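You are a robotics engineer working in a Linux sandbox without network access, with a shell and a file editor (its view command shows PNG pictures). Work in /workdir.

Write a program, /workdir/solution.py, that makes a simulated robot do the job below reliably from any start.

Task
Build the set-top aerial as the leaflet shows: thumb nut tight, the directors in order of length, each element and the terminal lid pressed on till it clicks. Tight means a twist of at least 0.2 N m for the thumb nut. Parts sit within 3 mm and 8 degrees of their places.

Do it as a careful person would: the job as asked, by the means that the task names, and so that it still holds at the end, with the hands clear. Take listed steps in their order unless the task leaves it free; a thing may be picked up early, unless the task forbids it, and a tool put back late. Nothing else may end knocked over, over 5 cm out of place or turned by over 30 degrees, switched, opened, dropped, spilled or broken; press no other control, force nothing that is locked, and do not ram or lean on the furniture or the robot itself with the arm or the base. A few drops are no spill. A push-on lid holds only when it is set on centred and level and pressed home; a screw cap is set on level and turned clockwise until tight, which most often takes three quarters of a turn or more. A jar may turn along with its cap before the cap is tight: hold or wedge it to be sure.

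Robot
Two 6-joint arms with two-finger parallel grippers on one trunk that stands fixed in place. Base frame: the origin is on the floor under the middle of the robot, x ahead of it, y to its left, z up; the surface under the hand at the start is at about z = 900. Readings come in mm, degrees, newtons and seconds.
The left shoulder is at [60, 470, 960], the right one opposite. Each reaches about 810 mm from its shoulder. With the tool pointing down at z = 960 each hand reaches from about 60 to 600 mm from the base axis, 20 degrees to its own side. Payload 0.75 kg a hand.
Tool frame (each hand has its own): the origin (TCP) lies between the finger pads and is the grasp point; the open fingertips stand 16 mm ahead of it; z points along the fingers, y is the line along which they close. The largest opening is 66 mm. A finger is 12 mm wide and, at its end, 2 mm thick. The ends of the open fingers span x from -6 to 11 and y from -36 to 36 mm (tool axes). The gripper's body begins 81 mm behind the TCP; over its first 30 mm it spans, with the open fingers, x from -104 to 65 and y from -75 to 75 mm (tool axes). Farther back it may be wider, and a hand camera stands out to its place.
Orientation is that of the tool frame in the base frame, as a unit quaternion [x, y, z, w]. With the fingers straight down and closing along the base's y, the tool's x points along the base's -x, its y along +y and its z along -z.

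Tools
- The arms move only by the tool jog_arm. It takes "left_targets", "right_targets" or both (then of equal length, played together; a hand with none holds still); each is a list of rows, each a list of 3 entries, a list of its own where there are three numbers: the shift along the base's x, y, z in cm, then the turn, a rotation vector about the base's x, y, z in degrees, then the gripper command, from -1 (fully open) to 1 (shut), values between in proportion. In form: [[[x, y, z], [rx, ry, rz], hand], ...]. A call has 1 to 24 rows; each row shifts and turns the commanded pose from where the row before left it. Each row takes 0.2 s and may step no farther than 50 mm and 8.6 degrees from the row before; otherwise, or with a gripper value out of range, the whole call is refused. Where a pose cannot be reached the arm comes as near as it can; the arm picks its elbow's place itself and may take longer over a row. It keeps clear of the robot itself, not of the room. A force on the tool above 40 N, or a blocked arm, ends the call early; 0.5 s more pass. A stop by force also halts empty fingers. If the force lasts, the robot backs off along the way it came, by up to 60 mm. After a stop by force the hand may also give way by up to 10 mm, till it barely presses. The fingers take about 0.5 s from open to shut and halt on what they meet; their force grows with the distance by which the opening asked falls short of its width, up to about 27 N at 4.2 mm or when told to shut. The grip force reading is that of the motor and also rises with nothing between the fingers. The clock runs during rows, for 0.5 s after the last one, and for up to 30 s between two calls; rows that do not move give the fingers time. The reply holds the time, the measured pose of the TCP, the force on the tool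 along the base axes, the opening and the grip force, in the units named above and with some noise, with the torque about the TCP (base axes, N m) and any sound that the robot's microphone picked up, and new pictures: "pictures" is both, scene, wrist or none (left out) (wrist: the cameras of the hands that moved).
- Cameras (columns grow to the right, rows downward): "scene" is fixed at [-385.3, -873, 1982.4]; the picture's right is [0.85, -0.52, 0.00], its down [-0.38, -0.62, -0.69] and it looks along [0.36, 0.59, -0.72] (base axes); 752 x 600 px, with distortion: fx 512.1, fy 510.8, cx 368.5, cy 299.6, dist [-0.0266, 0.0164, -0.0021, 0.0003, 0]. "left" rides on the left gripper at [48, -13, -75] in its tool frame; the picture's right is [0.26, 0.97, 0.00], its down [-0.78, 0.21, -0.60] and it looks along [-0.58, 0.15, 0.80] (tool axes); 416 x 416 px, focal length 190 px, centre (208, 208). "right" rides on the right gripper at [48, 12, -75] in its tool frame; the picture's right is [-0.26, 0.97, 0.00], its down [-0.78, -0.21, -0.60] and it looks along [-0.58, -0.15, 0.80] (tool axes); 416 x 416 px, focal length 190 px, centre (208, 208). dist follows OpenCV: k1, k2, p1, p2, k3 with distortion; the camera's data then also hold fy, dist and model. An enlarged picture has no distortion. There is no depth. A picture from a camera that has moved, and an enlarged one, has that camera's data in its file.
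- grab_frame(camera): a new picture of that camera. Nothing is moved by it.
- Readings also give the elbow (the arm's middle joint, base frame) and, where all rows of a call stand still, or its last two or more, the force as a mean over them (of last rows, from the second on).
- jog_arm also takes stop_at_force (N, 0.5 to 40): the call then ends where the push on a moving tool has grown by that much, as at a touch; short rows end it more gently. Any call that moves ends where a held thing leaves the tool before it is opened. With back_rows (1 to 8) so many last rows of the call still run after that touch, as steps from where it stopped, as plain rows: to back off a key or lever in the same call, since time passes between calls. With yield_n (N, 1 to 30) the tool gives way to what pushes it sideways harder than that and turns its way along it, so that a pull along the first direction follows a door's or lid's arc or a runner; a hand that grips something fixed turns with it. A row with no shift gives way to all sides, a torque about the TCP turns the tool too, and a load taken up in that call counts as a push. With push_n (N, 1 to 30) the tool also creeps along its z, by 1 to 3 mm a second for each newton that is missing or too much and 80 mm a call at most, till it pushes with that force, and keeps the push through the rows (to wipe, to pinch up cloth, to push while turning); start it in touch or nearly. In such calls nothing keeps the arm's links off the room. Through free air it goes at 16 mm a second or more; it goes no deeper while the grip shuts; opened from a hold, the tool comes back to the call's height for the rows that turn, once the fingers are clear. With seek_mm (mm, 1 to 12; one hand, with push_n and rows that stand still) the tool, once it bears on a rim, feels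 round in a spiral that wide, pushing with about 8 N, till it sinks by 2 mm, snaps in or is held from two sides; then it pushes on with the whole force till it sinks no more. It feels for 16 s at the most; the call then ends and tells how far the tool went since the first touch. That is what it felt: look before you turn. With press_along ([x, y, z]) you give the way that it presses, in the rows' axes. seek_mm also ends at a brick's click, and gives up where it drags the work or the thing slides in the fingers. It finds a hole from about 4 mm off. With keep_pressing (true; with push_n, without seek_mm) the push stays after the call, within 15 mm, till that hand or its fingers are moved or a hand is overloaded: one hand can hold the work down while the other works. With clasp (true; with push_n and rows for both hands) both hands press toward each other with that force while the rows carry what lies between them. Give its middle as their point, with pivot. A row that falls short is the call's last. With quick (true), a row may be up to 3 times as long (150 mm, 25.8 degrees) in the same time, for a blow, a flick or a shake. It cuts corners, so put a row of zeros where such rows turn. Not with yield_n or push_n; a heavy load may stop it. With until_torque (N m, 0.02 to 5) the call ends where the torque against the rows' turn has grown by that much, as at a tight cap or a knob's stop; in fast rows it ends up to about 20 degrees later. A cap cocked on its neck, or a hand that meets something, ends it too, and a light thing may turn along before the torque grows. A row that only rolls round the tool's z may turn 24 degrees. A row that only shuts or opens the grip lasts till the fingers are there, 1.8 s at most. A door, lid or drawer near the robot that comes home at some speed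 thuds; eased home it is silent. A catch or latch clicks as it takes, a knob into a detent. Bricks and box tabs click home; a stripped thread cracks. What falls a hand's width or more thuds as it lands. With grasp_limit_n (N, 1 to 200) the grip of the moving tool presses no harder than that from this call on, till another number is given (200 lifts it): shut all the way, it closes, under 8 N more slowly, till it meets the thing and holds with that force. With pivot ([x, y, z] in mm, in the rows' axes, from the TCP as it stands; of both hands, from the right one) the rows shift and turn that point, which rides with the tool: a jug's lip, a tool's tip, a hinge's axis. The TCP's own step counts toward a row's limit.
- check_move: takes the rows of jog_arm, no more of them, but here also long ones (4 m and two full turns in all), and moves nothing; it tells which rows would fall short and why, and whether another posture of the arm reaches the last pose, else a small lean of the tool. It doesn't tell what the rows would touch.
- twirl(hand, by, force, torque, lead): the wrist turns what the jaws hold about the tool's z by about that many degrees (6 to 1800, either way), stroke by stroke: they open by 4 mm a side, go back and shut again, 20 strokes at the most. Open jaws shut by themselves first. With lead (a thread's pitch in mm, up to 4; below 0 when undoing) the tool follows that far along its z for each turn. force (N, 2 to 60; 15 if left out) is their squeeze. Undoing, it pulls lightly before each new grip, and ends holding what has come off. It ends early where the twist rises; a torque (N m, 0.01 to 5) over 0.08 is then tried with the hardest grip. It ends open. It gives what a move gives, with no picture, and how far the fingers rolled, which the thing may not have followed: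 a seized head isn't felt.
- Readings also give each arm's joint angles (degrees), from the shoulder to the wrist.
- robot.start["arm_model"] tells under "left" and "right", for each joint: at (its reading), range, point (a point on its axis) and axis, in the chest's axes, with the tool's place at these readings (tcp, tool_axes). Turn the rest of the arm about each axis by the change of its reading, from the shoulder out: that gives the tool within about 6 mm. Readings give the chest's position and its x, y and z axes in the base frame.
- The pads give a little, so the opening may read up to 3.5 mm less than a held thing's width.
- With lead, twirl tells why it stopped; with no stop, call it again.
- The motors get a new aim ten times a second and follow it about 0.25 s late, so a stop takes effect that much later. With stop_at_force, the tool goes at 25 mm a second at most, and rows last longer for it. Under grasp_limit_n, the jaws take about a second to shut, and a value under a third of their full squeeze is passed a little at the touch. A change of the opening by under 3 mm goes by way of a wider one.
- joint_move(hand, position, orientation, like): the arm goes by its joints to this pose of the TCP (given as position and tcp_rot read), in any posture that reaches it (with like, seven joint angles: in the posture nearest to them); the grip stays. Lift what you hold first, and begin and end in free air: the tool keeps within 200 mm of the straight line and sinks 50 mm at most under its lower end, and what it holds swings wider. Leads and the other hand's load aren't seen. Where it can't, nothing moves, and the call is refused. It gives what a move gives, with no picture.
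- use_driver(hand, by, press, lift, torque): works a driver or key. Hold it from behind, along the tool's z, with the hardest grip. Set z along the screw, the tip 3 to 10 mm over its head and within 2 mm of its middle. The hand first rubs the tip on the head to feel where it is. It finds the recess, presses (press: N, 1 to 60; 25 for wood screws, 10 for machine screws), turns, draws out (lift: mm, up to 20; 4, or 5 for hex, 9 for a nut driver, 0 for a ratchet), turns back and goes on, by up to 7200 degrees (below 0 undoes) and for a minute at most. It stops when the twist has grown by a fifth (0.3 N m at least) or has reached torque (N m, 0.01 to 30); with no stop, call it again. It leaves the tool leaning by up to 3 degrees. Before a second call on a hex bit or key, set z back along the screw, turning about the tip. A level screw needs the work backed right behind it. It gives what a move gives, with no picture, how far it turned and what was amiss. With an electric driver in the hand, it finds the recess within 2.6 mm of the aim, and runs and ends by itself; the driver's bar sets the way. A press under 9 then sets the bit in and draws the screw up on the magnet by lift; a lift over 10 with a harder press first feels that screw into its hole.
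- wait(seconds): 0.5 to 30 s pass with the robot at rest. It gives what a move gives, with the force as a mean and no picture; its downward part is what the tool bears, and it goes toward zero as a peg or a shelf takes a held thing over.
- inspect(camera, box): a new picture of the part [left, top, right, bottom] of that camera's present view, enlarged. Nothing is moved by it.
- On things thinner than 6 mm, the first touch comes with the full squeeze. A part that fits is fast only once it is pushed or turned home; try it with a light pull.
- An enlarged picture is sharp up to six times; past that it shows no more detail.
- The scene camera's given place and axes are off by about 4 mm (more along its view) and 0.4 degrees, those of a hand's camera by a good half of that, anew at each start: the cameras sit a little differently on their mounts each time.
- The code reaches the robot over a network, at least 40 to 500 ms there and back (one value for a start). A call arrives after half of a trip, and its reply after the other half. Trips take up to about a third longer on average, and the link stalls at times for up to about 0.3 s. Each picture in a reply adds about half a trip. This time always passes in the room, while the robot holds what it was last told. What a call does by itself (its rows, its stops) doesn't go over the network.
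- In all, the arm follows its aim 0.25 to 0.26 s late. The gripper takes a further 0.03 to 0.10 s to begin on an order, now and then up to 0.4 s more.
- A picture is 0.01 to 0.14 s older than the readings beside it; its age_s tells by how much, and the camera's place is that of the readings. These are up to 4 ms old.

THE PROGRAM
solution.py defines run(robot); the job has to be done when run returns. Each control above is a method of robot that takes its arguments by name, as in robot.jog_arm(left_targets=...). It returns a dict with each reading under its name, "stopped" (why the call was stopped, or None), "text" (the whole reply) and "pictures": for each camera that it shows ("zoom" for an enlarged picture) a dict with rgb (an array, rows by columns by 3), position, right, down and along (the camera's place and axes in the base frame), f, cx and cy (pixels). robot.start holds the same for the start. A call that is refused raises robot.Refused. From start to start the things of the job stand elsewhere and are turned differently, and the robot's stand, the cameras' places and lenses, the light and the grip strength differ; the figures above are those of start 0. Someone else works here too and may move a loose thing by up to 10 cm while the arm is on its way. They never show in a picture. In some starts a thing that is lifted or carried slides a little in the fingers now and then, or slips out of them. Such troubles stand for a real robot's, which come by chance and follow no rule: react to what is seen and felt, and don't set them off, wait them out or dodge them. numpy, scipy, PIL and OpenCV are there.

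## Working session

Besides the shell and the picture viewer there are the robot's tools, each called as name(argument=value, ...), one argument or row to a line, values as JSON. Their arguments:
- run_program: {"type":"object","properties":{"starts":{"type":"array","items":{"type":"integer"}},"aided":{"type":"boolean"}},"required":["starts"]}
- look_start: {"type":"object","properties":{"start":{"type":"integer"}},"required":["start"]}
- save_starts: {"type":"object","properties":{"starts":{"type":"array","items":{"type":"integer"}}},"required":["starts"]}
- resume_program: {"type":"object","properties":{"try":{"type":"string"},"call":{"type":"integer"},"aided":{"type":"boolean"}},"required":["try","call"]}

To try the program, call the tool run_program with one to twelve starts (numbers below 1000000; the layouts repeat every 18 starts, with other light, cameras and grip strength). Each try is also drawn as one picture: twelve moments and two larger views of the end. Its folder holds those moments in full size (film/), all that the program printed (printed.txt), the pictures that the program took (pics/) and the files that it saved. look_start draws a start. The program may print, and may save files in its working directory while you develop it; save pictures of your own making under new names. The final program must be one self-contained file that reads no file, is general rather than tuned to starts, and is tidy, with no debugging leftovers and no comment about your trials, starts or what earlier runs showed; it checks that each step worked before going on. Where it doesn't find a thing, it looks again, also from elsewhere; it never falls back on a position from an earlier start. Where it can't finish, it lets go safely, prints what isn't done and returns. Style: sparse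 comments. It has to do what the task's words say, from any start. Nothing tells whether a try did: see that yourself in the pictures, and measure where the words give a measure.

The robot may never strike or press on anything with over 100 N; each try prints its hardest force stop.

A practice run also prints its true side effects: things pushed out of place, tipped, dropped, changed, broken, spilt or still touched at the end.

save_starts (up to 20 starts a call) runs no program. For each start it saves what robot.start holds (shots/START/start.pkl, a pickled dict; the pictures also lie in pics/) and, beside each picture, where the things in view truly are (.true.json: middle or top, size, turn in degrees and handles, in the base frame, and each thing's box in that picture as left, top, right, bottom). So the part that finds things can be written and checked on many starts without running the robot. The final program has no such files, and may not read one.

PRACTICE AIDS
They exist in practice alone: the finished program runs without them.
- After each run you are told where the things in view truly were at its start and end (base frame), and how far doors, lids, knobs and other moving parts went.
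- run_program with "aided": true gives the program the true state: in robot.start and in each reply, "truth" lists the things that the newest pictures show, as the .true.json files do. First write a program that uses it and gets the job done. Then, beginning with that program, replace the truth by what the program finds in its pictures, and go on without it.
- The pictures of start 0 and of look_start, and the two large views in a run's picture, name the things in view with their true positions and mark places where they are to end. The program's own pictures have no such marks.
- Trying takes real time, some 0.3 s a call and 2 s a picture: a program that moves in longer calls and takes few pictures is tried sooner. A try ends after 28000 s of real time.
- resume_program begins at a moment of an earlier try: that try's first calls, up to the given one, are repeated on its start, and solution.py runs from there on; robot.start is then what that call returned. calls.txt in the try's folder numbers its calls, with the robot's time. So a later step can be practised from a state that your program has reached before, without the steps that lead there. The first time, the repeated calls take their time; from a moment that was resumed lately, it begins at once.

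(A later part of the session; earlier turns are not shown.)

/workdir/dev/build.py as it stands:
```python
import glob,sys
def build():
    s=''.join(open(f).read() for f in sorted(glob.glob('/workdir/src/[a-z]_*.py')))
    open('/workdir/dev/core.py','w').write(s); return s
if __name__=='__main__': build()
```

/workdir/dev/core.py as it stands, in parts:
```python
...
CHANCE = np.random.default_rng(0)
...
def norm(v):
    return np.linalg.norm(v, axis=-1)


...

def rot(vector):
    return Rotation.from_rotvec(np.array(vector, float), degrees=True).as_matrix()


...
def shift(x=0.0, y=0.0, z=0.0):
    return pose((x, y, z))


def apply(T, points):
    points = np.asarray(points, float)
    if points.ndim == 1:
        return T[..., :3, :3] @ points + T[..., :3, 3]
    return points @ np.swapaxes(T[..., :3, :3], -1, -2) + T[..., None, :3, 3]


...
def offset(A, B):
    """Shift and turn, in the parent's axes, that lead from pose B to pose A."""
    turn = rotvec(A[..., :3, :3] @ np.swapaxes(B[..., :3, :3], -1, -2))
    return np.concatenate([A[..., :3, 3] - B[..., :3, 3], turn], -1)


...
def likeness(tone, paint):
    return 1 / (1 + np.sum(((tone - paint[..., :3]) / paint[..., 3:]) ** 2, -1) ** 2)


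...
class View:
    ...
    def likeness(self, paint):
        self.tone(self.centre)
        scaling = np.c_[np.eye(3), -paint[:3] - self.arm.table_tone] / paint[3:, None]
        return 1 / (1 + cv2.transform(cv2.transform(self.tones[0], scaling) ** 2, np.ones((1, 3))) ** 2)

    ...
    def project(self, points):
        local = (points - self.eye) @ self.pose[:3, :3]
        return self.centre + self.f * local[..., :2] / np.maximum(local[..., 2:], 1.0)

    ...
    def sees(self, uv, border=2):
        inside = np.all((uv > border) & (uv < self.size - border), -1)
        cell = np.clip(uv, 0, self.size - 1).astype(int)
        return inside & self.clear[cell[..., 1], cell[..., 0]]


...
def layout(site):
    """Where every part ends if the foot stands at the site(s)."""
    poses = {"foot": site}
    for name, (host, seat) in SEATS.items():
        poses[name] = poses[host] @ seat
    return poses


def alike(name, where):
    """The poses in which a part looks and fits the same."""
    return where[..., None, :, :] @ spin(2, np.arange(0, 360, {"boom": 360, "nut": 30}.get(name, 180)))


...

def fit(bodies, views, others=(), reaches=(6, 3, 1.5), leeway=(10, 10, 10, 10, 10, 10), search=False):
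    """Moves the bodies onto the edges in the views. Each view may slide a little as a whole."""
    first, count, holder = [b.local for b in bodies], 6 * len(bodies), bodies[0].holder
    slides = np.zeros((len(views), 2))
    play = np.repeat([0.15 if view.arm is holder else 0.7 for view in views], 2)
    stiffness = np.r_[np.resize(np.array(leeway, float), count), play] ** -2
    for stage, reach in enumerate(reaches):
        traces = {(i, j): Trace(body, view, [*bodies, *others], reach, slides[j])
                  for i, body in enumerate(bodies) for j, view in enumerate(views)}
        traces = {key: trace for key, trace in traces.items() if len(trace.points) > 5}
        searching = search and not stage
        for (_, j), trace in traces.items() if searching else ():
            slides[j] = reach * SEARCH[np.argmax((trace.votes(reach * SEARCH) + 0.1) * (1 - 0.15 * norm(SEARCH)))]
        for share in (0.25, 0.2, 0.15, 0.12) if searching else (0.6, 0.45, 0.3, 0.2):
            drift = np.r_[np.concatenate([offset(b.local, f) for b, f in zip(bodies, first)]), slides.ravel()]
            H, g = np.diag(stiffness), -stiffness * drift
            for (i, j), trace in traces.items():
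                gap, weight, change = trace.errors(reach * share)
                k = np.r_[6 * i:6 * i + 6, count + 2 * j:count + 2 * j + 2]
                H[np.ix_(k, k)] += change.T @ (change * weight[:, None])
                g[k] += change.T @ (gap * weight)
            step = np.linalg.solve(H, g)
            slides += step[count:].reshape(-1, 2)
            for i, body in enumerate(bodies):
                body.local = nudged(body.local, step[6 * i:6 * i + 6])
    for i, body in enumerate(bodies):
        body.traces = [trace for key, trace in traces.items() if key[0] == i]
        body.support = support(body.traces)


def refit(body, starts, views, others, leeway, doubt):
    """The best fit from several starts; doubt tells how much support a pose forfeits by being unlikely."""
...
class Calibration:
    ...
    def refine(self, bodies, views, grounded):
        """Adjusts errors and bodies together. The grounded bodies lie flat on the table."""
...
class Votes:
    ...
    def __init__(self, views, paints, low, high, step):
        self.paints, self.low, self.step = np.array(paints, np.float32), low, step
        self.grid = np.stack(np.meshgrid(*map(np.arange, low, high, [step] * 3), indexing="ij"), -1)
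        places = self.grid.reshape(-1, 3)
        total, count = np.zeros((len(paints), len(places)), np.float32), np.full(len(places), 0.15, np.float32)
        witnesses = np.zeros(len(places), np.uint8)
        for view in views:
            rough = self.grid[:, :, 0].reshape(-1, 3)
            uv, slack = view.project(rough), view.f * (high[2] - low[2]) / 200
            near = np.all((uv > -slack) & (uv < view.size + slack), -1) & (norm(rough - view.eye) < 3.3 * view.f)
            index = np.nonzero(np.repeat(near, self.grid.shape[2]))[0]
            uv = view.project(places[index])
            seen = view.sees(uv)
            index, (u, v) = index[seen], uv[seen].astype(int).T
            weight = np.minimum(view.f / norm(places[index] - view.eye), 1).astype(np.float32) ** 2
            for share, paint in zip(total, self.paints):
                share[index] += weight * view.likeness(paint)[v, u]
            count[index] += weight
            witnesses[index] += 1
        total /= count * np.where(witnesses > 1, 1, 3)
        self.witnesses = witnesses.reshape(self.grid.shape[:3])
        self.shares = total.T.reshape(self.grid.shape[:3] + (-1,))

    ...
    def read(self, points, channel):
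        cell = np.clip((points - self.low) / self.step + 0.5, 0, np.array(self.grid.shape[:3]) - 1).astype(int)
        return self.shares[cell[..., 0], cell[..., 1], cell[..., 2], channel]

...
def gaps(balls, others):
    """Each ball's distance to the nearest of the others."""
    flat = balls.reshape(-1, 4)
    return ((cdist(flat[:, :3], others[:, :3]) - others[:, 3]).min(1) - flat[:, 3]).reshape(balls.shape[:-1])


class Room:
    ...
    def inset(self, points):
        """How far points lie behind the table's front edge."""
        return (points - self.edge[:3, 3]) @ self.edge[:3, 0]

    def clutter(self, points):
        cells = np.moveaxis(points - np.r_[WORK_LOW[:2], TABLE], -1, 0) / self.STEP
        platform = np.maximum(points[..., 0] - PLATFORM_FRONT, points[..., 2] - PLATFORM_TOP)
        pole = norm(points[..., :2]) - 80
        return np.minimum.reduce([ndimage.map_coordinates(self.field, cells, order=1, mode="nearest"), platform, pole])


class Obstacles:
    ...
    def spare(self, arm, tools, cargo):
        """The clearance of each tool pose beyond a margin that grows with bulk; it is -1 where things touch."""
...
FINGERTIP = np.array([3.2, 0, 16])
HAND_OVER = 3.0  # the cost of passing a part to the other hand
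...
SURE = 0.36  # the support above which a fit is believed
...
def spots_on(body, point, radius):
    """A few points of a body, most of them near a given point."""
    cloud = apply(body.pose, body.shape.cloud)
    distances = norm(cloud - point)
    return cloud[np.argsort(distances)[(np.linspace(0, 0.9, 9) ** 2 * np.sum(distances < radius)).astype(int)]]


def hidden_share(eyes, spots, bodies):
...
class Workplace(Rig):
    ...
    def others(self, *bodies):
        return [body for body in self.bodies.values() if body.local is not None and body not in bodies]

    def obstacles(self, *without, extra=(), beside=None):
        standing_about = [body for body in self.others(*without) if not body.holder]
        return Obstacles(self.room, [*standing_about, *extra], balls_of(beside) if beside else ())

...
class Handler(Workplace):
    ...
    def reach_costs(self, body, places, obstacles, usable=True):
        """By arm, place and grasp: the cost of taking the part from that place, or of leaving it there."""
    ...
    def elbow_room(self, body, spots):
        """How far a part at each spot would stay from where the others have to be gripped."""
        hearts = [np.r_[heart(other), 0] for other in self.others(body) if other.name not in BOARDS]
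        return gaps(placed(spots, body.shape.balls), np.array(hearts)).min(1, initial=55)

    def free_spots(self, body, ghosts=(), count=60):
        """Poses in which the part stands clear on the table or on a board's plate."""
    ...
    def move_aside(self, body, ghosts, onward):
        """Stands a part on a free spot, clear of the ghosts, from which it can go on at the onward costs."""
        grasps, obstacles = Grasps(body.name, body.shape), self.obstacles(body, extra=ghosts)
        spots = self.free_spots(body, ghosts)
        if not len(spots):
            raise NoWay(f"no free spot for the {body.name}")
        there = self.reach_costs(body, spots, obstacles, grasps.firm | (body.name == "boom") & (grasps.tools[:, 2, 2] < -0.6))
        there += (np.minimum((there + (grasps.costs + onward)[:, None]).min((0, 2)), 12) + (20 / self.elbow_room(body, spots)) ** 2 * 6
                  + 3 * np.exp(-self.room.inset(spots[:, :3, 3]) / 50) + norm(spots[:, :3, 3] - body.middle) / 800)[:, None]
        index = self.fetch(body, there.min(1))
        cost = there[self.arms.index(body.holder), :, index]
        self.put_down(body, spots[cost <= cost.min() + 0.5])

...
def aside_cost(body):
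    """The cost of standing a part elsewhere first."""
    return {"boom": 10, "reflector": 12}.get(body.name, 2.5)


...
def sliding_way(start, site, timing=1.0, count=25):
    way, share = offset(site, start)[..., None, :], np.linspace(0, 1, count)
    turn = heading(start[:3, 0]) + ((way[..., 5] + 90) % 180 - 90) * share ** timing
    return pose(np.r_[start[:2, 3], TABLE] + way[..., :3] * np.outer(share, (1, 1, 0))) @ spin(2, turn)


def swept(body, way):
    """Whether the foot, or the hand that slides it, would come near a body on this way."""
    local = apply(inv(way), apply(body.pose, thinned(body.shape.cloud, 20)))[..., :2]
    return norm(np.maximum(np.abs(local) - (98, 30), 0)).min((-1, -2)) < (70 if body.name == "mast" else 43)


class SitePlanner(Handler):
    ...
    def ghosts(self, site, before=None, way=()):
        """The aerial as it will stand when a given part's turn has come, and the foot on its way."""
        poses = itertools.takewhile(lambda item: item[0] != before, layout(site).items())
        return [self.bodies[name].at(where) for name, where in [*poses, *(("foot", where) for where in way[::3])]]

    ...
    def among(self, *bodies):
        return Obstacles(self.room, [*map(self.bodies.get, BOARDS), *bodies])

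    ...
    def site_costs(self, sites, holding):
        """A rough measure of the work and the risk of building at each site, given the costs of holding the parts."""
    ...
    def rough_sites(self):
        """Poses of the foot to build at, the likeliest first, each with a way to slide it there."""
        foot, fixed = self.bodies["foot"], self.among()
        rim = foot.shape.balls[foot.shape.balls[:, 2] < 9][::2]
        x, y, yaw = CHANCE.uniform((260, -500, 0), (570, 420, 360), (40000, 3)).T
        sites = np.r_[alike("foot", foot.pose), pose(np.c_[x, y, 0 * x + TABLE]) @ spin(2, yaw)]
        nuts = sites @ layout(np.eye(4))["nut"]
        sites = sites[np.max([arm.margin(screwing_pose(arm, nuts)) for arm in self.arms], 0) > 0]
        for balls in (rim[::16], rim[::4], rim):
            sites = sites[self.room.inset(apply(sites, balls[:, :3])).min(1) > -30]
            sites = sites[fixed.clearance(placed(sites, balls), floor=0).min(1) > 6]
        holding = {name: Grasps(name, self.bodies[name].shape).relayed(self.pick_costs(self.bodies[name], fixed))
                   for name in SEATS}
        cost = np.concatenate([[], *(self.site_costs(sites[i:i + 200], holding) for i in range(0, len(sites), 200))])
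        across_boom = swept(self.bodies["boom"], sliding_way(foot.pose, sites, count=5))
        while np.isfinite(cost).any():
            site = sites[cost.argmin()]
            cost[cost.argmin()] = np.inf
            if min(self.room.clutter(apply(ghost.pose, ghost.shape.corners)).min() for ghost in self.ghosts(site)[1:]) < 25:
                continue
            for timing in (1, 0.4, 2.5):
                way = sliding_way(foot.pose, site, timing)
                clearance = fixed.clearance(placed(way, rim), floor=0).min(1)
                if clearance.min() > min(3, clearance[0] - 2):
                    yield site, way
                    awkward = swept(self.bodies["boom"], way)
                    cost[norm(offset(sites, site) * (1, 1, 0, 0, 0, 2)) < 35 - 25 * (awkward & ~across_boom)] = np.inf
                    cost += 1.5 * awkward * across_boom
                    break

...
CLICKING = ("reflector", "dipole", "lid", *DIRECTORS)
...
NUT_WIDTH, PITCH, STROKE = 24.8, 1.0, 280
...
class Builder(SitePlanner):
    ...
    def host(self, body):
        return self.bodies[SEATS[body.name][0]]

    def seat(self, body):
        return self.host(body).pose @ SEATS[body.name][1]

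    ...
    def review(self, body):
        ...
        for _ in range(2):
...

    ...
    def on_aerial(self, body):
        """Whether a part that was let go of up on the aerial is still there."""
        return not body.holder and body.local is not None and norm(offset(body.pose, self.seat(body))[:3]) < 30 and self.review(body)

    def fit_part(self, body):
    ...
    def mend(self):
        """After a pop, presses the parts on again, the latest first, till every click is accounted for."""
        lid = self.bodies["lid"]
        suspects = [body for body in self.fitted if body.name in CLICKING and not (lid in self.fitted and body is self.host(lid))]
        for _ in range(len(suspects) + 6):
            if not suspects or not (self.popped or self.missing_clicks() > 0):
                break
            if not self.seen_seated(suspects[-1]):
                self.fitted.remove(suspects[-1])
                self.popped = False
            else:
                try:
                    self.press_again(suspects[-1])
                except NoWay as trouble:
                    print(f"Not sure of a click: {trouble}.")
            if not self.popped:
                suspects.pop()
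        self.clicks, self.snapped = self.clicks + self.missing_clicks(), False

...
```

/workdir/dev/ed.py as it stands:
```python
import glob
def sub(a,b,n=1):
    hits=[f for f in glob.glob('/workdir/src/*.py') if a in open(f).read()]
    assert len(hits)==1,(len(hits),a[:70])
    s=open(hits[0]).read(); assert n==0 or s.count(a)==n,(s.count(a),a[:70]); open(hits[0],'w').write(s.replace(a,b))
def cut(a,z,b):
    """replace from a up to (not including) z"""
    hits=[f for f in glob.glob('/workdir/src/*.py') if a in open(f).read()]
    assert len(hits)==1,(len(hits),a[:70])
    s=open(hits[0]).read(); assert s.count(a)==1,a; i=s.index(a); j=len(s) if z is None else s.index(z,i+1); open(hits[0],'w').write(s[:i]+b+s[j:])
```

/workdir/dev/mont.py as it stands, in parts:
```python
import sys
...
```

```bash
cd /workdir/dev; cat off.py; cat mock.py | head -80; ls
```

```text
import sys,glob,pickle,time; sys.path.insert(0,'/workdir/dev')
import build; build.build()
from core import *
import core
from scipy.optimize import least_squares
from mont import mont
np.set_printoptions(precision=2,suppress=True,linewidth=200)
class Fake:
    def __init__(s,start): s.start=start
def rig_of(run):
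    import os
    f=run+'/start.pkl'
    if not os.path.exists(f): f='/workdir/shots/%s/start.pkl'%run.split('start')[-1]
    return Rig(Fake(pickle.load(open(f,'rb'))))
def views_of(run,rig,tag=None,lo=0,hi=99999):
    out=[]
    for x in sorted(glob.glob(run+'/rec/*.pkl')):
        n=int(x.split('/')[-1][:4])
        if not lo<=n<=hi: continue
        d=pickle.load(open(x,'rb'))
        if d['cam']=='scene' or (tag and d['tag']!=tag): continue
        d['rgb']=cv2.imread(x[:-3]+'png')[...,::-1].copy()
        keep=rig.state; rig.state=d['state']; [a.read_motors() for a in rig.arms]; v=View(rig.arms[d['cam']=='right'],d); rig.state=keep; [a.read_motors() for a in rig.arms]; v.n=n; v.state=d['state']; out.append(v)
    return out
def load8(s,base='008'):
    run=f'/workdir/runs/008_start{s}'; rig=rig_of(run); E,P=pickle.load(open(run+'/cal.pkl','rb'))
    for a,e in zip(rig.arms,E): a.errors=e
    rig.points=P
    V=views_of(run,rig)
    for a in rig.arms: balance(a,[v for v in V if v.f<200])
    return rig,(V if base=='008' else views_of(run.replace('008',base),rig))
def draw(v,bodies,others=(),k=2,crop=None,gamma=1):
    im=cv2.resize((255*(v.rgb/255)**gamma).astype(np.uint8),None,fx=k,fy=k,interpolation=cv2.INTER_CUBIC); U=[]
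    for b in bodies:
        t=Trace(b,v,[*bodies,*others],1.5,next((t.slide for t in b.traces if t.view is v),np.zeros(2)),most=9999)
        if len(t.points)<1: continue
        t.errors(.5); U.append(t.uv)
        for u,s in zip(t.uv,t.support): cv2.circle(im,tuple(np.round((u*k-.5)*4).astype(int)),5,(int(255*(1-s)),int(255*s),0 if s>.5 else 255),-1,cv2.LINE_AA,2)
    if crop and U:
        U=np.concatenate(U)*k; c=(U.min(0)+U.max(0))/2; h=min((U.max(0)-U.min(0)).max()/2+15,208*k); c=np.clip(c,h,416*k-h)
        im=cv2.resize(im[int(c[1]-h):int(c[1]+h),int(c[0]-h):int(c[0]+h)],(crop,crop),interpolation=cv2.INTER_AREA)
    elif crop: im=cv2.resize(im,(crop,crop))
    return im
NM={'lid':'cap','aerial foot':'foot','thumb nut':'nut','terminal lid':'lid'}
def truth_pose(t,shape): return shift(*t['centre'][:2],np.mean(t['foot_top_z']))@spin(2,t['yaw'])@shift(*-(shape.low+shape.high)/2)
SH=part_shapes(); LEN={v:k for k,v in DIRECTORS.items()}
def tname(t): return LEN[int(max(t['size']))] if t['name']=='director' else NM.get(t['name'],t['name'])
def truth_hyps(t):
    sh=SH[tname(t)]; c=(sh.low+sh.high)/2; C=shift(*t['centre'][:2],np.mean(t['foot_top_z']))
    out=[]
    for az in (np.arange(0,360,15) if t['tilt']%180>1 else [0,90]):
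        R=spin(2,az)@spin(0,t['tilt'])@spin(2,-az)
        for y in ([t['yaw']-heading(R[:3,0])] if abs(R[2,0])<.95 else np.arange(0,360,6)): out.append(C@spin(2,y)@R@pose(-c))
    return out
def aligned(s,base='008'):
    """views + truth poses moved into the calibrated frame"""
    rig,V=load8(s,base); gt=pickle.load(open(f'/workdir/runs/008_start{s}/gt.pkl','rb')); T={tname(t):t for t in rig.state['truth']}
    N=[n for n in gt if n not in('boom','foot','reflector','dipole')]
    P=np.array([Body(n,SH[n],gt[n][0]).middle for n in N]); Q=np.array([(*T[n]['centre'][:2],np.mean(T[n]['foot_top_z'])) for n in N])
    x=least_squares(lambda x:(apply(shift(*x[:3])@spin(2,x[3]),Q)-P).ravel(),np.zeros(4),loss='soft_l1',f_scale=.3).x; G=shift(*x[:3])@spin(2,x[3])
    for v in V: v.pose=inv(G)@v.pose; v.eye=v.pose[:3,3]
    return rig,V,T
def rectify(v,T,xs,ys,z,axes=(0,1,2)):
    G=np.zeros((len(ys),len(xs),3)); G[...,axes[0]]=xs; G[...,axes[1]]=ys[:,None]; G[...,axes[2]]=z; G=apply(T,G.reshape(-1,3)).reshape(G.shape)
    uv=v.project(G); return sample(v.rgb,uv),v.sees(uv)&(v.depth(G)>0)
def builder_of(run,ck='*'):
    import drive
    run=sorted(glob.glob(f'/workdir/runs/{run}*'))[0]; s=pickle.load(open(sorted(glob.glob(f'{run}/ck_{ck}_*.pkl'),key=lambda f:int(f.split('ck_')[1].split('_')[0]))[-1],'rb'))
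    b=Builder(Fake(s['start'])); drive.restore(b,s); b.run=run; np.set_printoptions(precision=2); return b
def show(ims,cols=4):
    import os
    os.path.exists('/workdir/tmp/a.png') and os.remove('/workdir/tmp/a.png')
    ims=list(ims)+[0*ims[0]]*(-len(ims)%cols); cv2.imwrite('/workdir/tmp/a.png',np.vstack([np.hstack(ims[i:i+cols]) for i in range(0,len(ims),cols)])[...,::-1])
def cases_of(run):
    f=open(sorted(glob.glob(f'/workdir/runs/{run}*'))[0]+'/cases.pkl','rb'); out=[]
    try:
        while 1: out.append(pickle.load(f))
    except EOFError: return out
def at_case(b,c):
    import drive
    room=b.room
    for x in b.bodies.values(): x.holder=None
    drive.restore(b,c[3]); b.room=room; b.state.update(c[4]); [a.read_motors() for a in b.arms]
    return [b.bodies[x] if isinstance(x,str) and x in b.bodies else [views_of(b.run,b,None,n,n)[0] for n in x] if isinstance(x,list) else x for x in c[2]]
def cal_quality(b,full=False):
    O=pickle.load(open(b.run+'/obs.pkl','rb')); P=np.array([b.arms[o['side']].fk(o['q']+b.arms[o['side']].errors[:6])@b.arms[o['side']].mount for o in O])
    d=np.einsum('nij,nj->ni',P[:,:3,:3],[o['ray'] for o in O]); c=np.array([o['c'] for o in O]); side=np.array([o['side'] for o in O])
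    def res(x):
        w=apply(shift(400,0,900)@pose(x[:3],rot(x[3:]))@shift(-400,0,-900),c)-P[:,:3,3]; return d*np.sum(w*d,1)[:,None]-w
    x=least_squares(lambda x:res(x).ravel(),np.zeros(6),loss="soft_l1").x; r=res(x); hi=c[:,2]>990
    if full: return O,r
    return f'med {np.median(norm(r)):.2f} p90 {np.percentile(norm(r),90):.2f} gauge {x} hi L {r[hi&(side==0)].mean(0)} R {r[hi&(side==1)].mean(0)}'
def ref_errors(b):
    O=pickle.load(open(b.run+'/obs.pkl','rb')); out=[]
    for side,arm in enumerate(b.arms):
        o=[x for x in O if x['side']==side]; q=np.array([x['q'] for x in o]); ray=np.array([x['ray'] for x in o]); c=np.array([x['c'] for x in o]); e0=arm.errors.copy(); e1=e0.copy(); e1[:6]=e1[9:]=0
        def res(e):
            arm.errors=e; P=arm.fk(q+e[:6])@arm.mount; d=np.einsum('nij,nj->ni',P[:,:3,:3],ray); w=c-P[:,:3,3]
            return np.r_[2.5*(w-d*np.sum(w*d,1)[:,None]).ravel(),(e-e1)/Calibration.SPREAD[:17]]
        out.append(least_squares(res,e0,loss='soft_l1').x); arm.errors=e0
    return np.concatenate(out)
"""kinematic dry run from a survey checkpoint"""
import build; build.build()
from drive import *
import glob
class Bot:
    class Refused(Exception): pass
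    def __init__(s,ck):
        s.start={**ck['start'],**{k:v for k,v in ck['last'].items() if k not in('pictures','arm_model')}}; s.n=s.pics=0; s.t=s.start['time']; s.block={'left':0,'right':0}; s.turn=0; s.check=None
        s.T={h:pose(s.start[h+'_position'],Rotation.from_quat(s.start[h+'_tcp_rot']).as_matrix()) for h in s.block}; s.w={h:66 for h in s.block}
    def reply(s,**k):
        r={'stopped':None,'time':s.t,**k}; s.n+=1
        for h in s.T: r.update({h+'_position':s.T[h][:3,3],h+'_tcp_rot':Rotation.from_matrix(s.T[h][:3,:3]).as_quat(),h+'_width':s.w[h],h+'_moment':[0,0,.05]})
        return r
    def jog_arm(s,**k):
        s.t+=.8+.2*max(len(k.get(h+'_targets',())) for h in s.T)
        for h in s.T:
            for d,t,g in k.get(h+'_targets',()):
                assert norm(d)<5 and norm(t)<8.6 and -1<=g<=1,(d,t,g)
                s.T[h]=nudged(s.T[h],np.r_[np.array(d)*10,t]); o=33*(1-g); s.w[h]=max(o,s.block[h]*(o==0)); s.check(h)
        if 'until_torque' in k: s.turn+=140
        return s.reply(**({'stopped':'torque'} if 'until_torque' in k and s.turn>700 else {}))
class Dummy:
    def __init__(s,arm): s.eye=(arm.tool@arm.mount)[:3,3]
def fakefit(bodies,views,*a,**k):
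    for b in bodies: b.support=b.score=.6; b.traces=[]
    return bodies[0]
core.support=lambda *a:.6; core.fit=fakefit; core.polished=lambda b,v,o:fakefit([b.at(b.local)],v)
Arm.lead=lambda s,q,slack:s.fk(q-s.errors[:6]); Arm.push=lambda s,*a:None
class Mock(Builder):
    def zoom(s,arm,point,radius):
        s.robot.pics+=1; l=apply(inv(arm.tool@arm.mount),point); uv=l[:2]/l[2]*190
        if l[2]<0 or abs(uv).max()>200: s.P('**out of view',uv)
        return Dummy(arm)
    def feel(s,b,v): b.support=.6
    def track(s,b,v): return True
    def close_on(s,arm,b,g,w): s.robot.block[arm.name]=w-.5; s.P('      grasp',arm.name,ps(g),w,'tilt',round(angle((b.pose@g)[:3,2],-EZ))); return super().close_on(arm,b,g,w)
    def press(s,b,most=0): s.snapped=True; s.clicks+=1; return True
    def twist(s,arm): return .4
    def stroke(s,arm,t): s.robot.block[arm.name]=24.3; super().stroke(arm,t)
def main(st):
    ck=pickle.load(open(sorted(glob.glob(f'/workdir/runs/*_start{st}/ck_*_set_foot.pkl'))[-1],'rb')); log=open(f'/workdir/tmp/mock{st}.txt','w')
    P=lambda *a:print(*a,file=log,flush=True)
    bot=Bot(ck); b=Mock(bot); b.P=P; Mock.survey=lambda s:restore(s,ck) or [setattr(a,'command',a.lead(a.q,0)) for a in s.arms] and None
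    def check(h):
        A={a.name:(a,inverse(bot.T[a.name],pose(a.shoulder),a.side)+a.errors[:6]) for a in b.arms}
        (a,q),(o,p)=A[h],A['left' if h=='right' else 'right']
        m=np.minimum(q-a.errors[:6]-JOINT_LOW,JOINT_HIGH-q+a.errors[:6]).min()
        if not m>-6: P('**limit',h,q)
        balls=arm_balls(a,q,hand_balls(bot.w[h])); g=gaps(balls,arm_balls(o,p,hand_balls(bot.w[o.name]))).min()
        if g<1: P('**arms',round(g,1))
        c=min((b.room.clutter(balls[:,:3])-balls[:,3]).min(),(balls[:,2]-balls[:,3]).min()-TABLE)
        if c<0: P('**room',h,round(c,1))
        for x in b.others():
            L=apply(inv(x.pose if not x.holder else x.holder.fk(A[x.holder.name][1])@x.local),balls[:,:3]); near=norm(np.maximum(np.maximum(x.shape.low-L,L-x.shape.high),0))<balls[:,3]
            if near.any() and x is not a.held:
                c=(cdist(L[near],x.shape.cloud).min(1)-balls[near,3]).min()
                if c<-1: P('**hit',h,x.name,round(c,1))
    bot.check=check
    instrument(Mock,P,ck=lambda b,l:P(f'== {l} call {bot.n} pics {bot.pics} time {bot.t:.0f} cpu {time.process_time():.0f}') if not l.startswith(('mend','rest')) else 0,names=[n for n in LOGGED if n not in 'survey feel track examine watch lower press twist twist_home line_up close_on locate'.split()])
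    sys.stdout,out=log,sys.stdout
    try: b.build(); b.finish(); res='ok'
    except Exception as e: P(traceback.format_exc()); res=repr(e)[:100]
    sys.stdout=out; t=open(log.name).read().replace('**k','')
    print(st,res,f'calls {bot.n} pics {bot.pics} time {bot.t:.0f} cpu {time.process_time():.0f} mem {resource.getrusage(0).ru_maxrss>>10}',ps(b.bodies['foot'].local),*[f'{k}:{t.count(k)}' for k in('again:','**')],*[f'{k}:'+','.join(l.split()[2][:3] for l in t.split('\n') if l[:1]=='>' and f' {k} ' in l)[:50] for k in('hand_over','move_aside')],flush=True)
if __name__=='__main__': main(int(sys.argv[1]))
__pycache__
anch.py
ba0.py
base0.py
build.py
cad.py
cal0.py
cl.py
cmds.py
col.py
core.py
dims.py
drive.py
ed.py
gt.py
lay.py
lg
memlog
mock.py
mocks
mont.py
obs.py
obs2.py
off.py
ov
presses.py
rec.py
t.py
t1.py
t2.py
t_base.py
t_base2.py
t_base3.py
t_cal.py
t_case.py
t_find.py
t_fine.py
t_lim.py
t_mem.py
t_nosite.py
t_nut.py
t_nut2.py
t_obs.py
t_rev.py
t_site.py
t_survey.py
tr.py
use
x.py
```

```bash
cd /workdir/dev; python - <<'E'
s=open('replay.py').read()
s=s.replace("peak[k]=max(peak.get(k,0),anon())","""k=k if not os.environ.get('FINE') else '/'.join(names[:1]+names[-3:])
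        peak[k]=max(peak.get(k,0),anon())""").replace("[:22]","[:30]")
open('replay.py','w').write(s)
E
(FINE=1 MALLOC_MMAP_THRESHOLD_=262144 MALLOC_TRIM_THRESHOLD_=1000000 python replay.py 031_start160 500)
```

```text
base 41
same up to 500
cpu 176 real 155
[46, 56, 249, 290, 164, 200, 216, 254, 207, 233, 247, 247, 262, 262, 208, 238, 279, 238, 287, 244]
[('set_foot/rough_sites/swept/norm', 392), ('survey/guesses/Votes/project', 367), ('fit_part/margin/ik/inverse', 363), ('set_foot/choose_site/rough_sites/swept', 362), ('survey/guesses/Votes/norm', 360), ('fit_part/ik/inverse/spin', 358), ('fit_part/look/viewpoint/gaps', 357), ('set_foot/rough_sites/swept/apply', 352), ('survey/identify/guesses/Votes', 350), ('fit_part/ik/inverse/heading', 346), ('survey/guesses/Votes/sees', 341), ('survey/guesses/Votes/likeness', 338), ('set_foot/margin/ik/inverse', 336), ('survey/survey/erase/apply', 334), ('fit_part/meeting/strain/margin', 332), ('set_foot/ik/inverse/spin', 328), ('survey/survey/refine/adjust', 325), ('survey/likeness/tone/sample', 324), ('survey/survey/erase', 323), ('set_foot/look/viewpoint/gaps', 323), ('survey/guesses/merit/read', 321), ('survey/guesses/merit/apply', 319), ('fit_part/fetch/hand_over/meeting', 319), ('survey/identify/guesses/merit', 318), ('survey/bottle_caps/Votes/project', 318), ('survey/survey/identify/guesses', 317), ('survey/identify/guesses/pose', 317), ('survey/covered/under/apply', 317), ('survey/survey/Room', 317), ('survey/bottle_caps/Votes/likeness', 316)]
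```

```bash
cd /workdir/dev; python - <<'E'
from ed import *
sub('''def fit(bodies, views, others=(), reaches=(6, 3, 1.5), leeway=(10, 10, 10, 10, 10, 10), search=False):
    """Moves the bodies onto the edges in the views. Each view may slide a little as a whole."""
''','''def fit(subjects, views, others=(), reaches=(6, 3, 1.5), leeway=(10, 10, 10, 10, 10, 10), search=False):
    """Moves the subjects onto the edges in the views. Each view may slide a little as a whole."""
    bodies = [body.at(body.local) for body in subjects]
''')
sub('''    for i, body in enumerate(bodies):
        body.traces = [trace for key, trace in traces.items() if key[0] == i]
''','''    for i, body in enumerate(subjects):
        body.local, body.traces = bodies[i].local, [trace for key, trace in traces.items() if key[0] == i]
''')
E
(FINE=1 MALLOC_MMAP_THRESHOLD_=262144 MALLOC_TRIM_THRESHOLD_=1000000 python replay.py 031_start160 500) & (sleep 2; FINE=1 python replay.py 031_start160 500 > /tmp/r2.txt); wait; cat /tmp/r2.txt
```

```text
base 41
same up to 500
cpu 188 real 189
[45, 56, 92, 96, 94, 112, 92, 92, 115, 101, 107, 107, 101, 101, 100, 93, 106, 93, 115, 111]
[('survey/guesses/Votes/project', 303), ('survey/guesses/Votes/norm', 294), ('survey/identify/guesses/Votes', 288), ('survey/guesses/Votes/sees', 283), ('survey/guesses/Votes/likeness', 270), ('survey/survey/erase/apply', 266), ('survey/likeness/tone/sample', 264), ('survey/survey/erase', 261), ('survey/survey/refine/adjust', 261), ('survey/guesses/merit/read', 260), ('survey/survey/identify/guesses', 256), ('survey/guesses/merit/apply', 256), ('survey/identify/guesses/merit', 255), ('survey/bottle_caps/Votes/project', 255), ('survey/covered/under/apply', 254), ('survey/bottle_caps/Votes/likeness', 252), ('survey/bottle_caps/Votes/sees',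 252), ('survey/Room/bottle_caps/Votes', 252), ('survey/survey/Room', 252), ('survey/survey/marks', 251), ('survey/bottle_caps/Votes/norm', 251), ('survey/survey/Votes/project', 250), ('survey/identify/guesses/pose', 250), ('survey/survey/apply', 249), ('survey/identify/guesses/rot', 249), ('survey/Room/covered/under', 249), ('survey/survey/erase/distance', 246), ('survey/refine/adjust/errors', 246), ('survey/Trace/in_sight/hides', 245), ('survey/identify/guesses/spin', 245)]
base 41
same up to 500
cpu 169 real 174
[50, 56, 212, 230, 230, 230, 230, 230, 230, 230, 230, 230, 230, 230, 230, 230, 230, 230, 230, 230]
[('fit_part/look/viewpoint/gaps', 356), ('survey/guesses/Votes/project', 318), ('survey/guesses/Votes/sees', 318), ('survey/identify/guesses/Votes', 318), ('survey/guesses/Votes/norm', 318), ('survey/likeness/tone/sample', 306), ('survey/guesses/Votes/likeness', 306), ('set_foot/rough_sites/swept/apply', 288), ('survey/guesses/merit/read', 285), ('survey/guesses/merit/apply', 285), ('survey/identify/guesses/merit', 283), ('survey/identify/guesses/pose', 283), ('set_foot/choose_site/rough_sites/swept', 283), ('survey/survey/identify/guesses', 274), ('survey/survey/erase', 273), ('survey/survey/erase/distance', 273), ('set_foot/rough_sites/swept/norm', 273), ('survey/fit/Trace/likeness', 267), ('survey/fit/Trace/outline', 267), ('survey/Trace/tone/sample', 267), ('survey/fit/Trace/in_sight', 267), ('survey/Trace/in_sight/hides', 267), ('survey/in_sight/hides/heights', 267), ('survey/outline/unit/norm', 267), ('survey/fit/Trace/Trace', 267), ('survey/Trace/outline/norm', 267), ('survey/Trace/Trace/tone', 267), ('survey/Trace/in_sight/sees', 267), ('survey/fit/errors/project', 267), ('survey/fit/errors/apply', 267)]
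```

```bash
cd /workdir/dev; python - <<'E'
from ed import *
sub('''            index = np.nonzero(np.repeat(near, self.grid.shape[2]))[0]
            uv = view.project(places[index])
            seen = view.sees(uv)
            index, (u, v) = index[seen], uv[seen].astype(int).T
            weight = np.minimum(view.f / norm(places[index] - view.eye), 1).astype(np.float32) ** 2
            for share, paint in zip(total, self.paints):
                share[index] += weight * view.likeness(paint)[v, u]
            count[index] += weight
            witnesses[index] += 1
''','''            images = [view.likeness(paint) for paint in self.paints]
            for index in batches(np.nonzero(np.repeat(near, self.grid.shape[2]))[0], 30000):
                uv = view.project(places[index])
                seen = view.sees(uv)
                index, (u, v) = index[seen], uv[seen].astype(int).T
                weight = np.minimum(view.f / norm(places[index] - view.eye), 1).astype(np.float32) ** 2
                for share, image in zip(total, images):
                    share[index] += weight * image[v, u]
                count[index] += weight
                witnesses[index] += 1
''')
sub('''        self.grid = np.stack(np.meshgrid(*map(np.arange, low, high, [step] * 3), indexing="ij"), -1)
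''','''        self.grid = np.stack(np.meshgrid(*map(np.arange, low, high, [step] * 3), indexing="ij", copy=False), -1)
''')
sub('''def rot(vector):''','''def batches(items, size):
    return np.array_split(items, len(items) // size + 1)


def rot(vector):''')
sub('''    flat = balls.reshape(-1, 4)
    return ((cdist(flat[:, :3], others[:, :3]) - others[:, 3]).min(1) - flat[:, 3]).reshape(balls.shape[:-1])
''','''    nearest = [(cdist(some[:, :3], others[:, :3]) - others[:, 3]).min(1) for some in batches(balls.reshape(-1, 4), 2000)]
    return np.concatenate(nearest).reshape(balls.shape[:-1]) - balls[..., 3]
''')
sub('''        cost = np.concatenate([[], *(self.site_costs(sites[i:i + 200], holding) for i in range(0, len(sites), 200))])
        across_boom = swept(self.bodies["boom"], sliding_way(foot.pose, sites, count=5))
''','''        cost = np.concatenate([self.site_costs(some, holding) for some in batches(sites, 200)])
        across_boom = np.concatenate([swept(boom, sliding_way(foot.pose, some, count=5)) for some in batches(sites, 200)])
''')
sub('''        foot, fixed = self.bodies["foot"], self.among()
''','''        foot, boom, fixed = self.bodies["foot"], self.bodies["boom"], self.among()
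''')
sub('''awkward = swept(self.bodies["boom"], way)''','''awkward = swept(boom, way)''')
sub('''        there += (np.minimum((there + (grasps.costs + onward)[:, None]).min((0, 2)), 12) + (20 / self.elbow_room(body, spots)) ** 2 * 6
                  + 3 * np.exp(-self.room.inset(spots[:, :3, 3]) / 50) + norm(spots[:, :3, 3] - body.middle) / 800)[:, None]
''','''        going_on = np.minimum((there + (grasps.costs + onward)[:, None]).min((0, 2)), 12)
        cramped = 6 * (20 / self.elbow_room(body, spots)) ** 2 + 3 * np.exp(-self.room.inset(spots[:, :3, 3]) / 50)
        there += (going_on + cramped + norm(spots[:, :3, 3] - body.middle) / 800)[:, None]
''')
sub('''        there = self.reach_costs(body, spots, obstacles, grasps.firm | (body.name == "boom") & (grasps.tools[:, 2, 2] < -0.6))
''','''        steady = grasps.firm | (body.name == "boom") & (grasps.tools[:, 2, 2] < -0.6)
        there = self.reach_costs(body, spots, obstacles, steady)
''')
sub('''        return not body.holder and body.local is not None and norm(offset(body.pose, self.seat(body))[:3]) < 30 and self.review(body)
''','''        if body.holder or body.local is None:
            return False
        return norm(offset(body.pose, self.seat(body))[:3]) < 30 and self.review(body)
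''')
E
python build.py; awk 'length>120 {print FNR": "$0}' core.py
```

```text
367:     (s * x, y, z) for s in (-1, 1) for x, y, z in [(21.5, 6.5, -50), (22, 26, -42), (22, 29, -55), (17, 8, -72), (17, 27, -72)]])
730:         profile = np.pad(ndimage.convolve1d(np.minimum(self.strength, 0.6), (0.25, 0.75, 1, 0.75, 0.25)), ((0, 0), (1, 1)))
1285:     nearest = [(cdist(some[:, :3], others[:, :3]) - others[:, 3]).min(1) for some in batches(balls.reshape(-1, 4), 2000)]
1521:             costs = np.minimum(costs, HAND_OVER + np.where(self.apart, (costs + self.costs)[::-1, None], np.inf).min(-1))
1540:             spare[live] = np.minimum(spare[live], obstacles.spare(arm, shift(z=up) @ tools[live] @ shift(z=-back), hand))
1652:         hidden += sum(hidden_share(eyes, spots_on(body, point, radius), [*self.others(body), hand]) ** 2 for body in subjects)
1702:         self.calibration.refine(grounded + [body for body in self.others(*grounded) if body.support > SURE], views, grounded)
1843:         x, y, z, yaw, tilt, roll = CHANCE.uniform((280, -160, 1010, 0, 0, 0), (480, 160, 1200, 360, 100, 360), (9000, 6)).T
2082:         across_boom = np.concatenate([swept(boom, sliding_way(foot.pose, some, count=5)) for some in batches(sites, 200)])
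2086:             if min(self.room.clutter(apply(ghost.pose, ghost.shape.corners)).min() for ghost in self.ghosts(site)[1:]) < 25:
2105:         if body is boom and later > now + aside_cost(body) and len(self.free_spots(body, self.ghosts(site, "boom", way))) < 4:
2269:         supposed, reverse = (refit(boom, layout(way)["boom"] @ swings, views, [], (4, 4, 4, 1, 3, 3), lambda _: 0).support
2428:         suspects = [body for body in self.fitted if body.name in CLICKING and not (lid in self.fitted and body is self.host(lid))]
2449:         return abs(arm.width - NUT_WIDTH) < 3 and apply(arm.tool, FINGERTIP)[2] > self.seat(self.bodies["nut"])[2, 3] + 1.5
```

```bash
cd /workdir/dev; python - <<'E'
from ed import *
sub('''    (s * x, y, z) for s in (-1, 1) for x, y, z in [(21.5, 6.5, -50), (22, 26, -42), (22, 29, -55), (17, 8, -72), (17, 27, -72)]])
''','''    (s * x, y, z) for s in (-1, 1)
    for x, y, z in [(21.5, 6.5, -50), (22, 26, -42), (22, 29, -55), (17, 8, -72), (17, 27, -72)]])
''')
sub('''        profile = np.pad(ndimage.convolve1d(np.minimum(self.strength, 0.6), (0.25, 0.75, 1, 0.75, 0.25)), ((0, 0), (1, 1)))
''','''        profile = ndimage.convolve1d(np.minimum(self.strength, 0.6), (0.25, 0.75, 1, 0.75, 0.25))
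        profile = np.pad(profile, ((0, 0), (1, 1)))
''')
sub('''    nearest = [(cdist(some[:, :3], others[:, :3]) - others[:, 3]).min(1) for some in batches(balls.reshape(-1, 4), 2000)]
''','''    centres = balls.reshape(-1, 4)[:, :3]
    nearest = [(cdist(some, others[:, :3]) - others[:, 3]).min(1) for some in batches(centres, 2000)]
''')
sub('''            costs = np.minimum(costs, HAND_OVER + np.where(self.apart, (costs + self.costs)[::-1, None], np.inf).min(-1))
''','''            taken_over = np.where(self.apart, (costs + self.costs)[::-1, None], np.inf).min(-1)
            costs = np.minimum(costs, HAND_OVER + taken_over)
''')
sub('''            spare[live] = np.minimum(spare[live], obstacles.spare(arm, shift(z=up) @ tools[live] @ shift(z=-back), hand))
''','''            passed = shift(z=up) @ tools[live] @ shift(z=-back)
            spare[live] = np.minimum(spare[live], obstacles.spare(arm, passed, hand))
''')
sub('''        hidden += sum(hidden_share(eyes, spots_on(body, point, radius), [*self.others(body), hand]) ** 2 for body in subjects)
''','''        for body in subjects:
            hidden += hidden_share(eyes, spots_on(body, point, radius), [*self.others(body), hand]) ** 2
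''')
sub('''        self.calibration.refine(grounded + [body for body in self.others(*grounded) if body.support > SURE], views, grounded)
''','''        believed = [body for body in self.others(*grounded) if body.support > SURE]
        self.calibration.refine(grounded + believed, views, grounded)
''')
sub('''        x, y, z, yaw, tilt, roll = CHANCE.uniform((280, -160, 1010, 0, 0, 0), (480, 160, 1200, 360, 100, 360), (9000, 6)).T
''','''        low, high = (280, -160, 1010, 0, 0, 0), (480, 160, 1200, 360, 100, 360)
        x, y, z, yaw, tilt, roll = CHANCE.uniform(low, high, (9000, 6)).T
''')
sub('''        cost = np.concatenate([self.site_costs(some, holding) for some in batches(sites, 200)])
        across_boom = np.concatenate([swept(boom, sliding_way(foot.pose, some, count=5)) for some in batches(sites, 200)])
''','''        groups = batches(sites, 200)
        cost = np.concatenate([self.site_costs(group, holding) for group in groups])
        across_boom = np.concatenate([swept(boom, sliding_way(foot.pose, group, count=5)) for group in groups])
''')
sub('''            if min(self.room.clutter(apply(ghost.pose, ghost.shape.corners)).min() for ghost in self.ghosts(site)[1:]) < 25:
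''','''            corners = np.concatenate([apply(ghost.pose, ghost.shape.corners) for ghost in self.ghosts(site)[1:]])
            if self.room.clutter(corners).min() < 25:
''')
sub('''        if body is boom and later > now + aside_cost(body) and len(self.free_spots(body, self.ghosts(site, "boom", way))) < 4:
''','''        boom_moves = body is boom and later > now + aside_cost(body)
        if boom_moves and len(self.free_spots(body, self.ghosts(site, "boom", way))) < 4:
''')
sub('''        supposed, reverse = (refit(boom, layout(way)["boom"] @ swings, views, [], (4, 4, 4, 1, 3, 3), lambda _: 0).support
                             for way in alike("foot", site))
''','''        supposed, reverse = (refit(boom, where @ swings, views, [], (4, 4, 4, 1, 3, 3), lambda _: 0).support
                             for where in layout(alike("foot", site))["boom"])
''')
sub('''        lid = self.bodies["lid"]
        suspects = [body for body in self.fitted if body.name in CLICKING and not (lid in self.fitted and body is self.host(lid))]
''','''        covered = [self.host(body) for body in self.fitted]
        suspects = [body for body in self.fitted if body.name in CLICKING and body not in covered]
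''')
sub('''        return abs(arm.width - NUT_WIDTH) < 3 and apply(arm.tool, FINGERTIP)[2] > self.seat(self.bodies["nut"])[2, 3] + 1.5
''','''        over_boom = apply(arm.tool, FINGERTIP)[2] - self.seat(self.bodies["nut"])[2, 3]
        return abs(arm.width - NUT_WIDTH) < 3 and over_boom > 1.5
''')
E
python build.py; awk 'length>120 {print FNR": "$0}' core.py
(FINE=1 python replay.py 031_start160) & (sleep 2; FINE=1 python replay.py 031_start156 > /tmp/r2.txt); wait; cat /tmp/r2.txt
```

```text
base 41
DIVERGED at 642 jog_arm jog_arm
cpu 172 real 182
[50, 56, 199, 200, 200, 200, 200, 200, 200, 200, 200, 200, 200, 200, 200, 200, 200, 200, 200, 200, 200, 200, 200, 200, 200, 200]
[('survey/survey/apply', 260), ('survey/survey/erase', 260), ('survey/survey/erase/apply', 258), ('survey/fit/Trace/tone', 255), ('survey/outline/unit/norm', 255), ('survey/fit/Trace/in_sight', 255), ('survey/fit/Trace/likeness', 255), ('survey/fit/Trace/outline', 255), ('survey/Trace/Trace/tone', 255), ('survey/Trace/tone/sample', 255), ('survey/Trace/in_sight/hides', 255), ('survey/fit/Trace/Trace', 255), ('survey/Trace/in_sight/sees', 255), ('survey/fit/Trace/contrast', 255), ('survey/in_sight/hides/heights', 255), ('survey/fit/Trace/apply', 255), ('survey/fit/Trace/project', 255), ('survey/fit/Trace/sees', 255), ('survey/fit/errors/apply', 255), ('survey/Trace/in_sight/apply', 255), ('survey/guesses/Votes/sees', 255), ('survey/identify/guesses/Votes', 255), ('survey/guesses/Votes/norm', 255), ('survey/guesses/Votes/likeness', 255), ('survey/guesses/Votes/project', 255), ('survey/guesses/merit/apply', 255), ('survey/guesses/merit/read', 255), ('survey/survey/identify/guesses', 255), ('survey/fitted/fit/Trace', 255), ('survey/fitted/fit/errors', 255)]
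base 41
Trying again: no free spot for the boom.
Trying again: no free spot for the boom.
Trying again: no free spot for the boom.
Trying again: no free spot for the boom.
DIVERGED at 283 jog_arm jog_arm
cpu 184 real 191
[50, 56, 194, 194, 194, 194, 195, 195, 195, 195, 195, 195]
[('survey/survey/erase', 255), ('survey/guesses/merit/read', 255), ('survey/guesses/merit/apply', 255), ('survey/identify/guesses/merit', 255), ('survey/fit/Trace/in_sight', 254), ('survey/Trace/in_sight/hides', 254), ('survey/likeness/tone/sample', 254), ('survey/survey/erase/apply', 254), ('survey/identify/guesses/Votes', 254), ('survey/guesses/Votes/sees', 254), ('survey/guesses/Votes/norm', 254), ('survey/guesses/Votes/project', 254), ('survey/guesses/Votes/likeness', 254), ('survey/identify/fitted/fit', 254), ('survey/survey/identify/guesses', 254), ('survey/identify/guesses/pose', 254), ('survey/guesses/channel/norm', 254), ('survey/fit/Trace/tone', 253), ('survey/fit/Trace/likeness', 253), ('survey/Trace/tone/sample', 253), ('survey/Trace/Trace/tone', 253), ('survey/fit/Trace/outline', 253), ('survey/in_sight/hides/heights', 253), ('survey/outline/unit/norm', 253), ('survey/fit/Trace/Trace', 253), ('survey/survey/apply', 253), ('survey/fitted/fit/Trace', 253), ('survey/fitted/fit/errors', 253), ('survey/fitted/<genexpr>/apply', 253), ('survey/polished/fitted/fit', 253)]
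```

```bash
cd /workdir/dev; sed -i 's/print(Bot.idle\[::25\]); print(sorted(peak.items(),key=lambda x:-x\[1\])\[:30\])/print(sorted(peak.items(),key=lambda x:-x[1])[:3])/; s/print(.DIVERGED at.,n,nm,name)/print("DIVERGED at",n,nm,name,len(a),len(b),len(a)==len(b) and np.abs(np.subtract(a,b)).max())/' replay.py; env | grep -i thread; (OMP_NUM_THREADS=1 OPENBLAS_NUM_THREADS=1 python replay.py 031_start156 400) & (sleep 2; python replay.py 031_start131 > /tmp/r2.txt); wait; cat /tmp/r2.txt; cd ..; dev/lg 031_start156 278 284 | cut -c1-200
```

```text
base 41
Trying again: no free spot for the boom.
Trying again: no free spot for the boom.
Trying again: no free spot for the boom.
Trying again: no free spot for the boom.
same up to 400
cpu 203 real 214
[('survey/apply', 257), ('survey/identify', 255), ('survey/erase', 254)]
base 41
DIVERGED at 266 jog_arm jog_arm 63 98 False
cpu 139 real 147
[('survey/apply', 260), ('survey/erase', 256), ('survey/identify', 255)]
280 < insert boom -> (397.8 -83.9 1008.5 y89 t0.1) s0.62 [d[-1.2 -7.9 4.5] y89 t7.0] 4s
284 < track boom [v282 v284] -> True (398.1 -82.9 1004.6 y89 t7.1) s0.54 [d[-0.8 -5.9 0.5] y89 t7.0] 
284 < review boom -> True 
284 == fit_part_nut call 284 time 586 real 1184 cpu 195
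284 > locate nut
```

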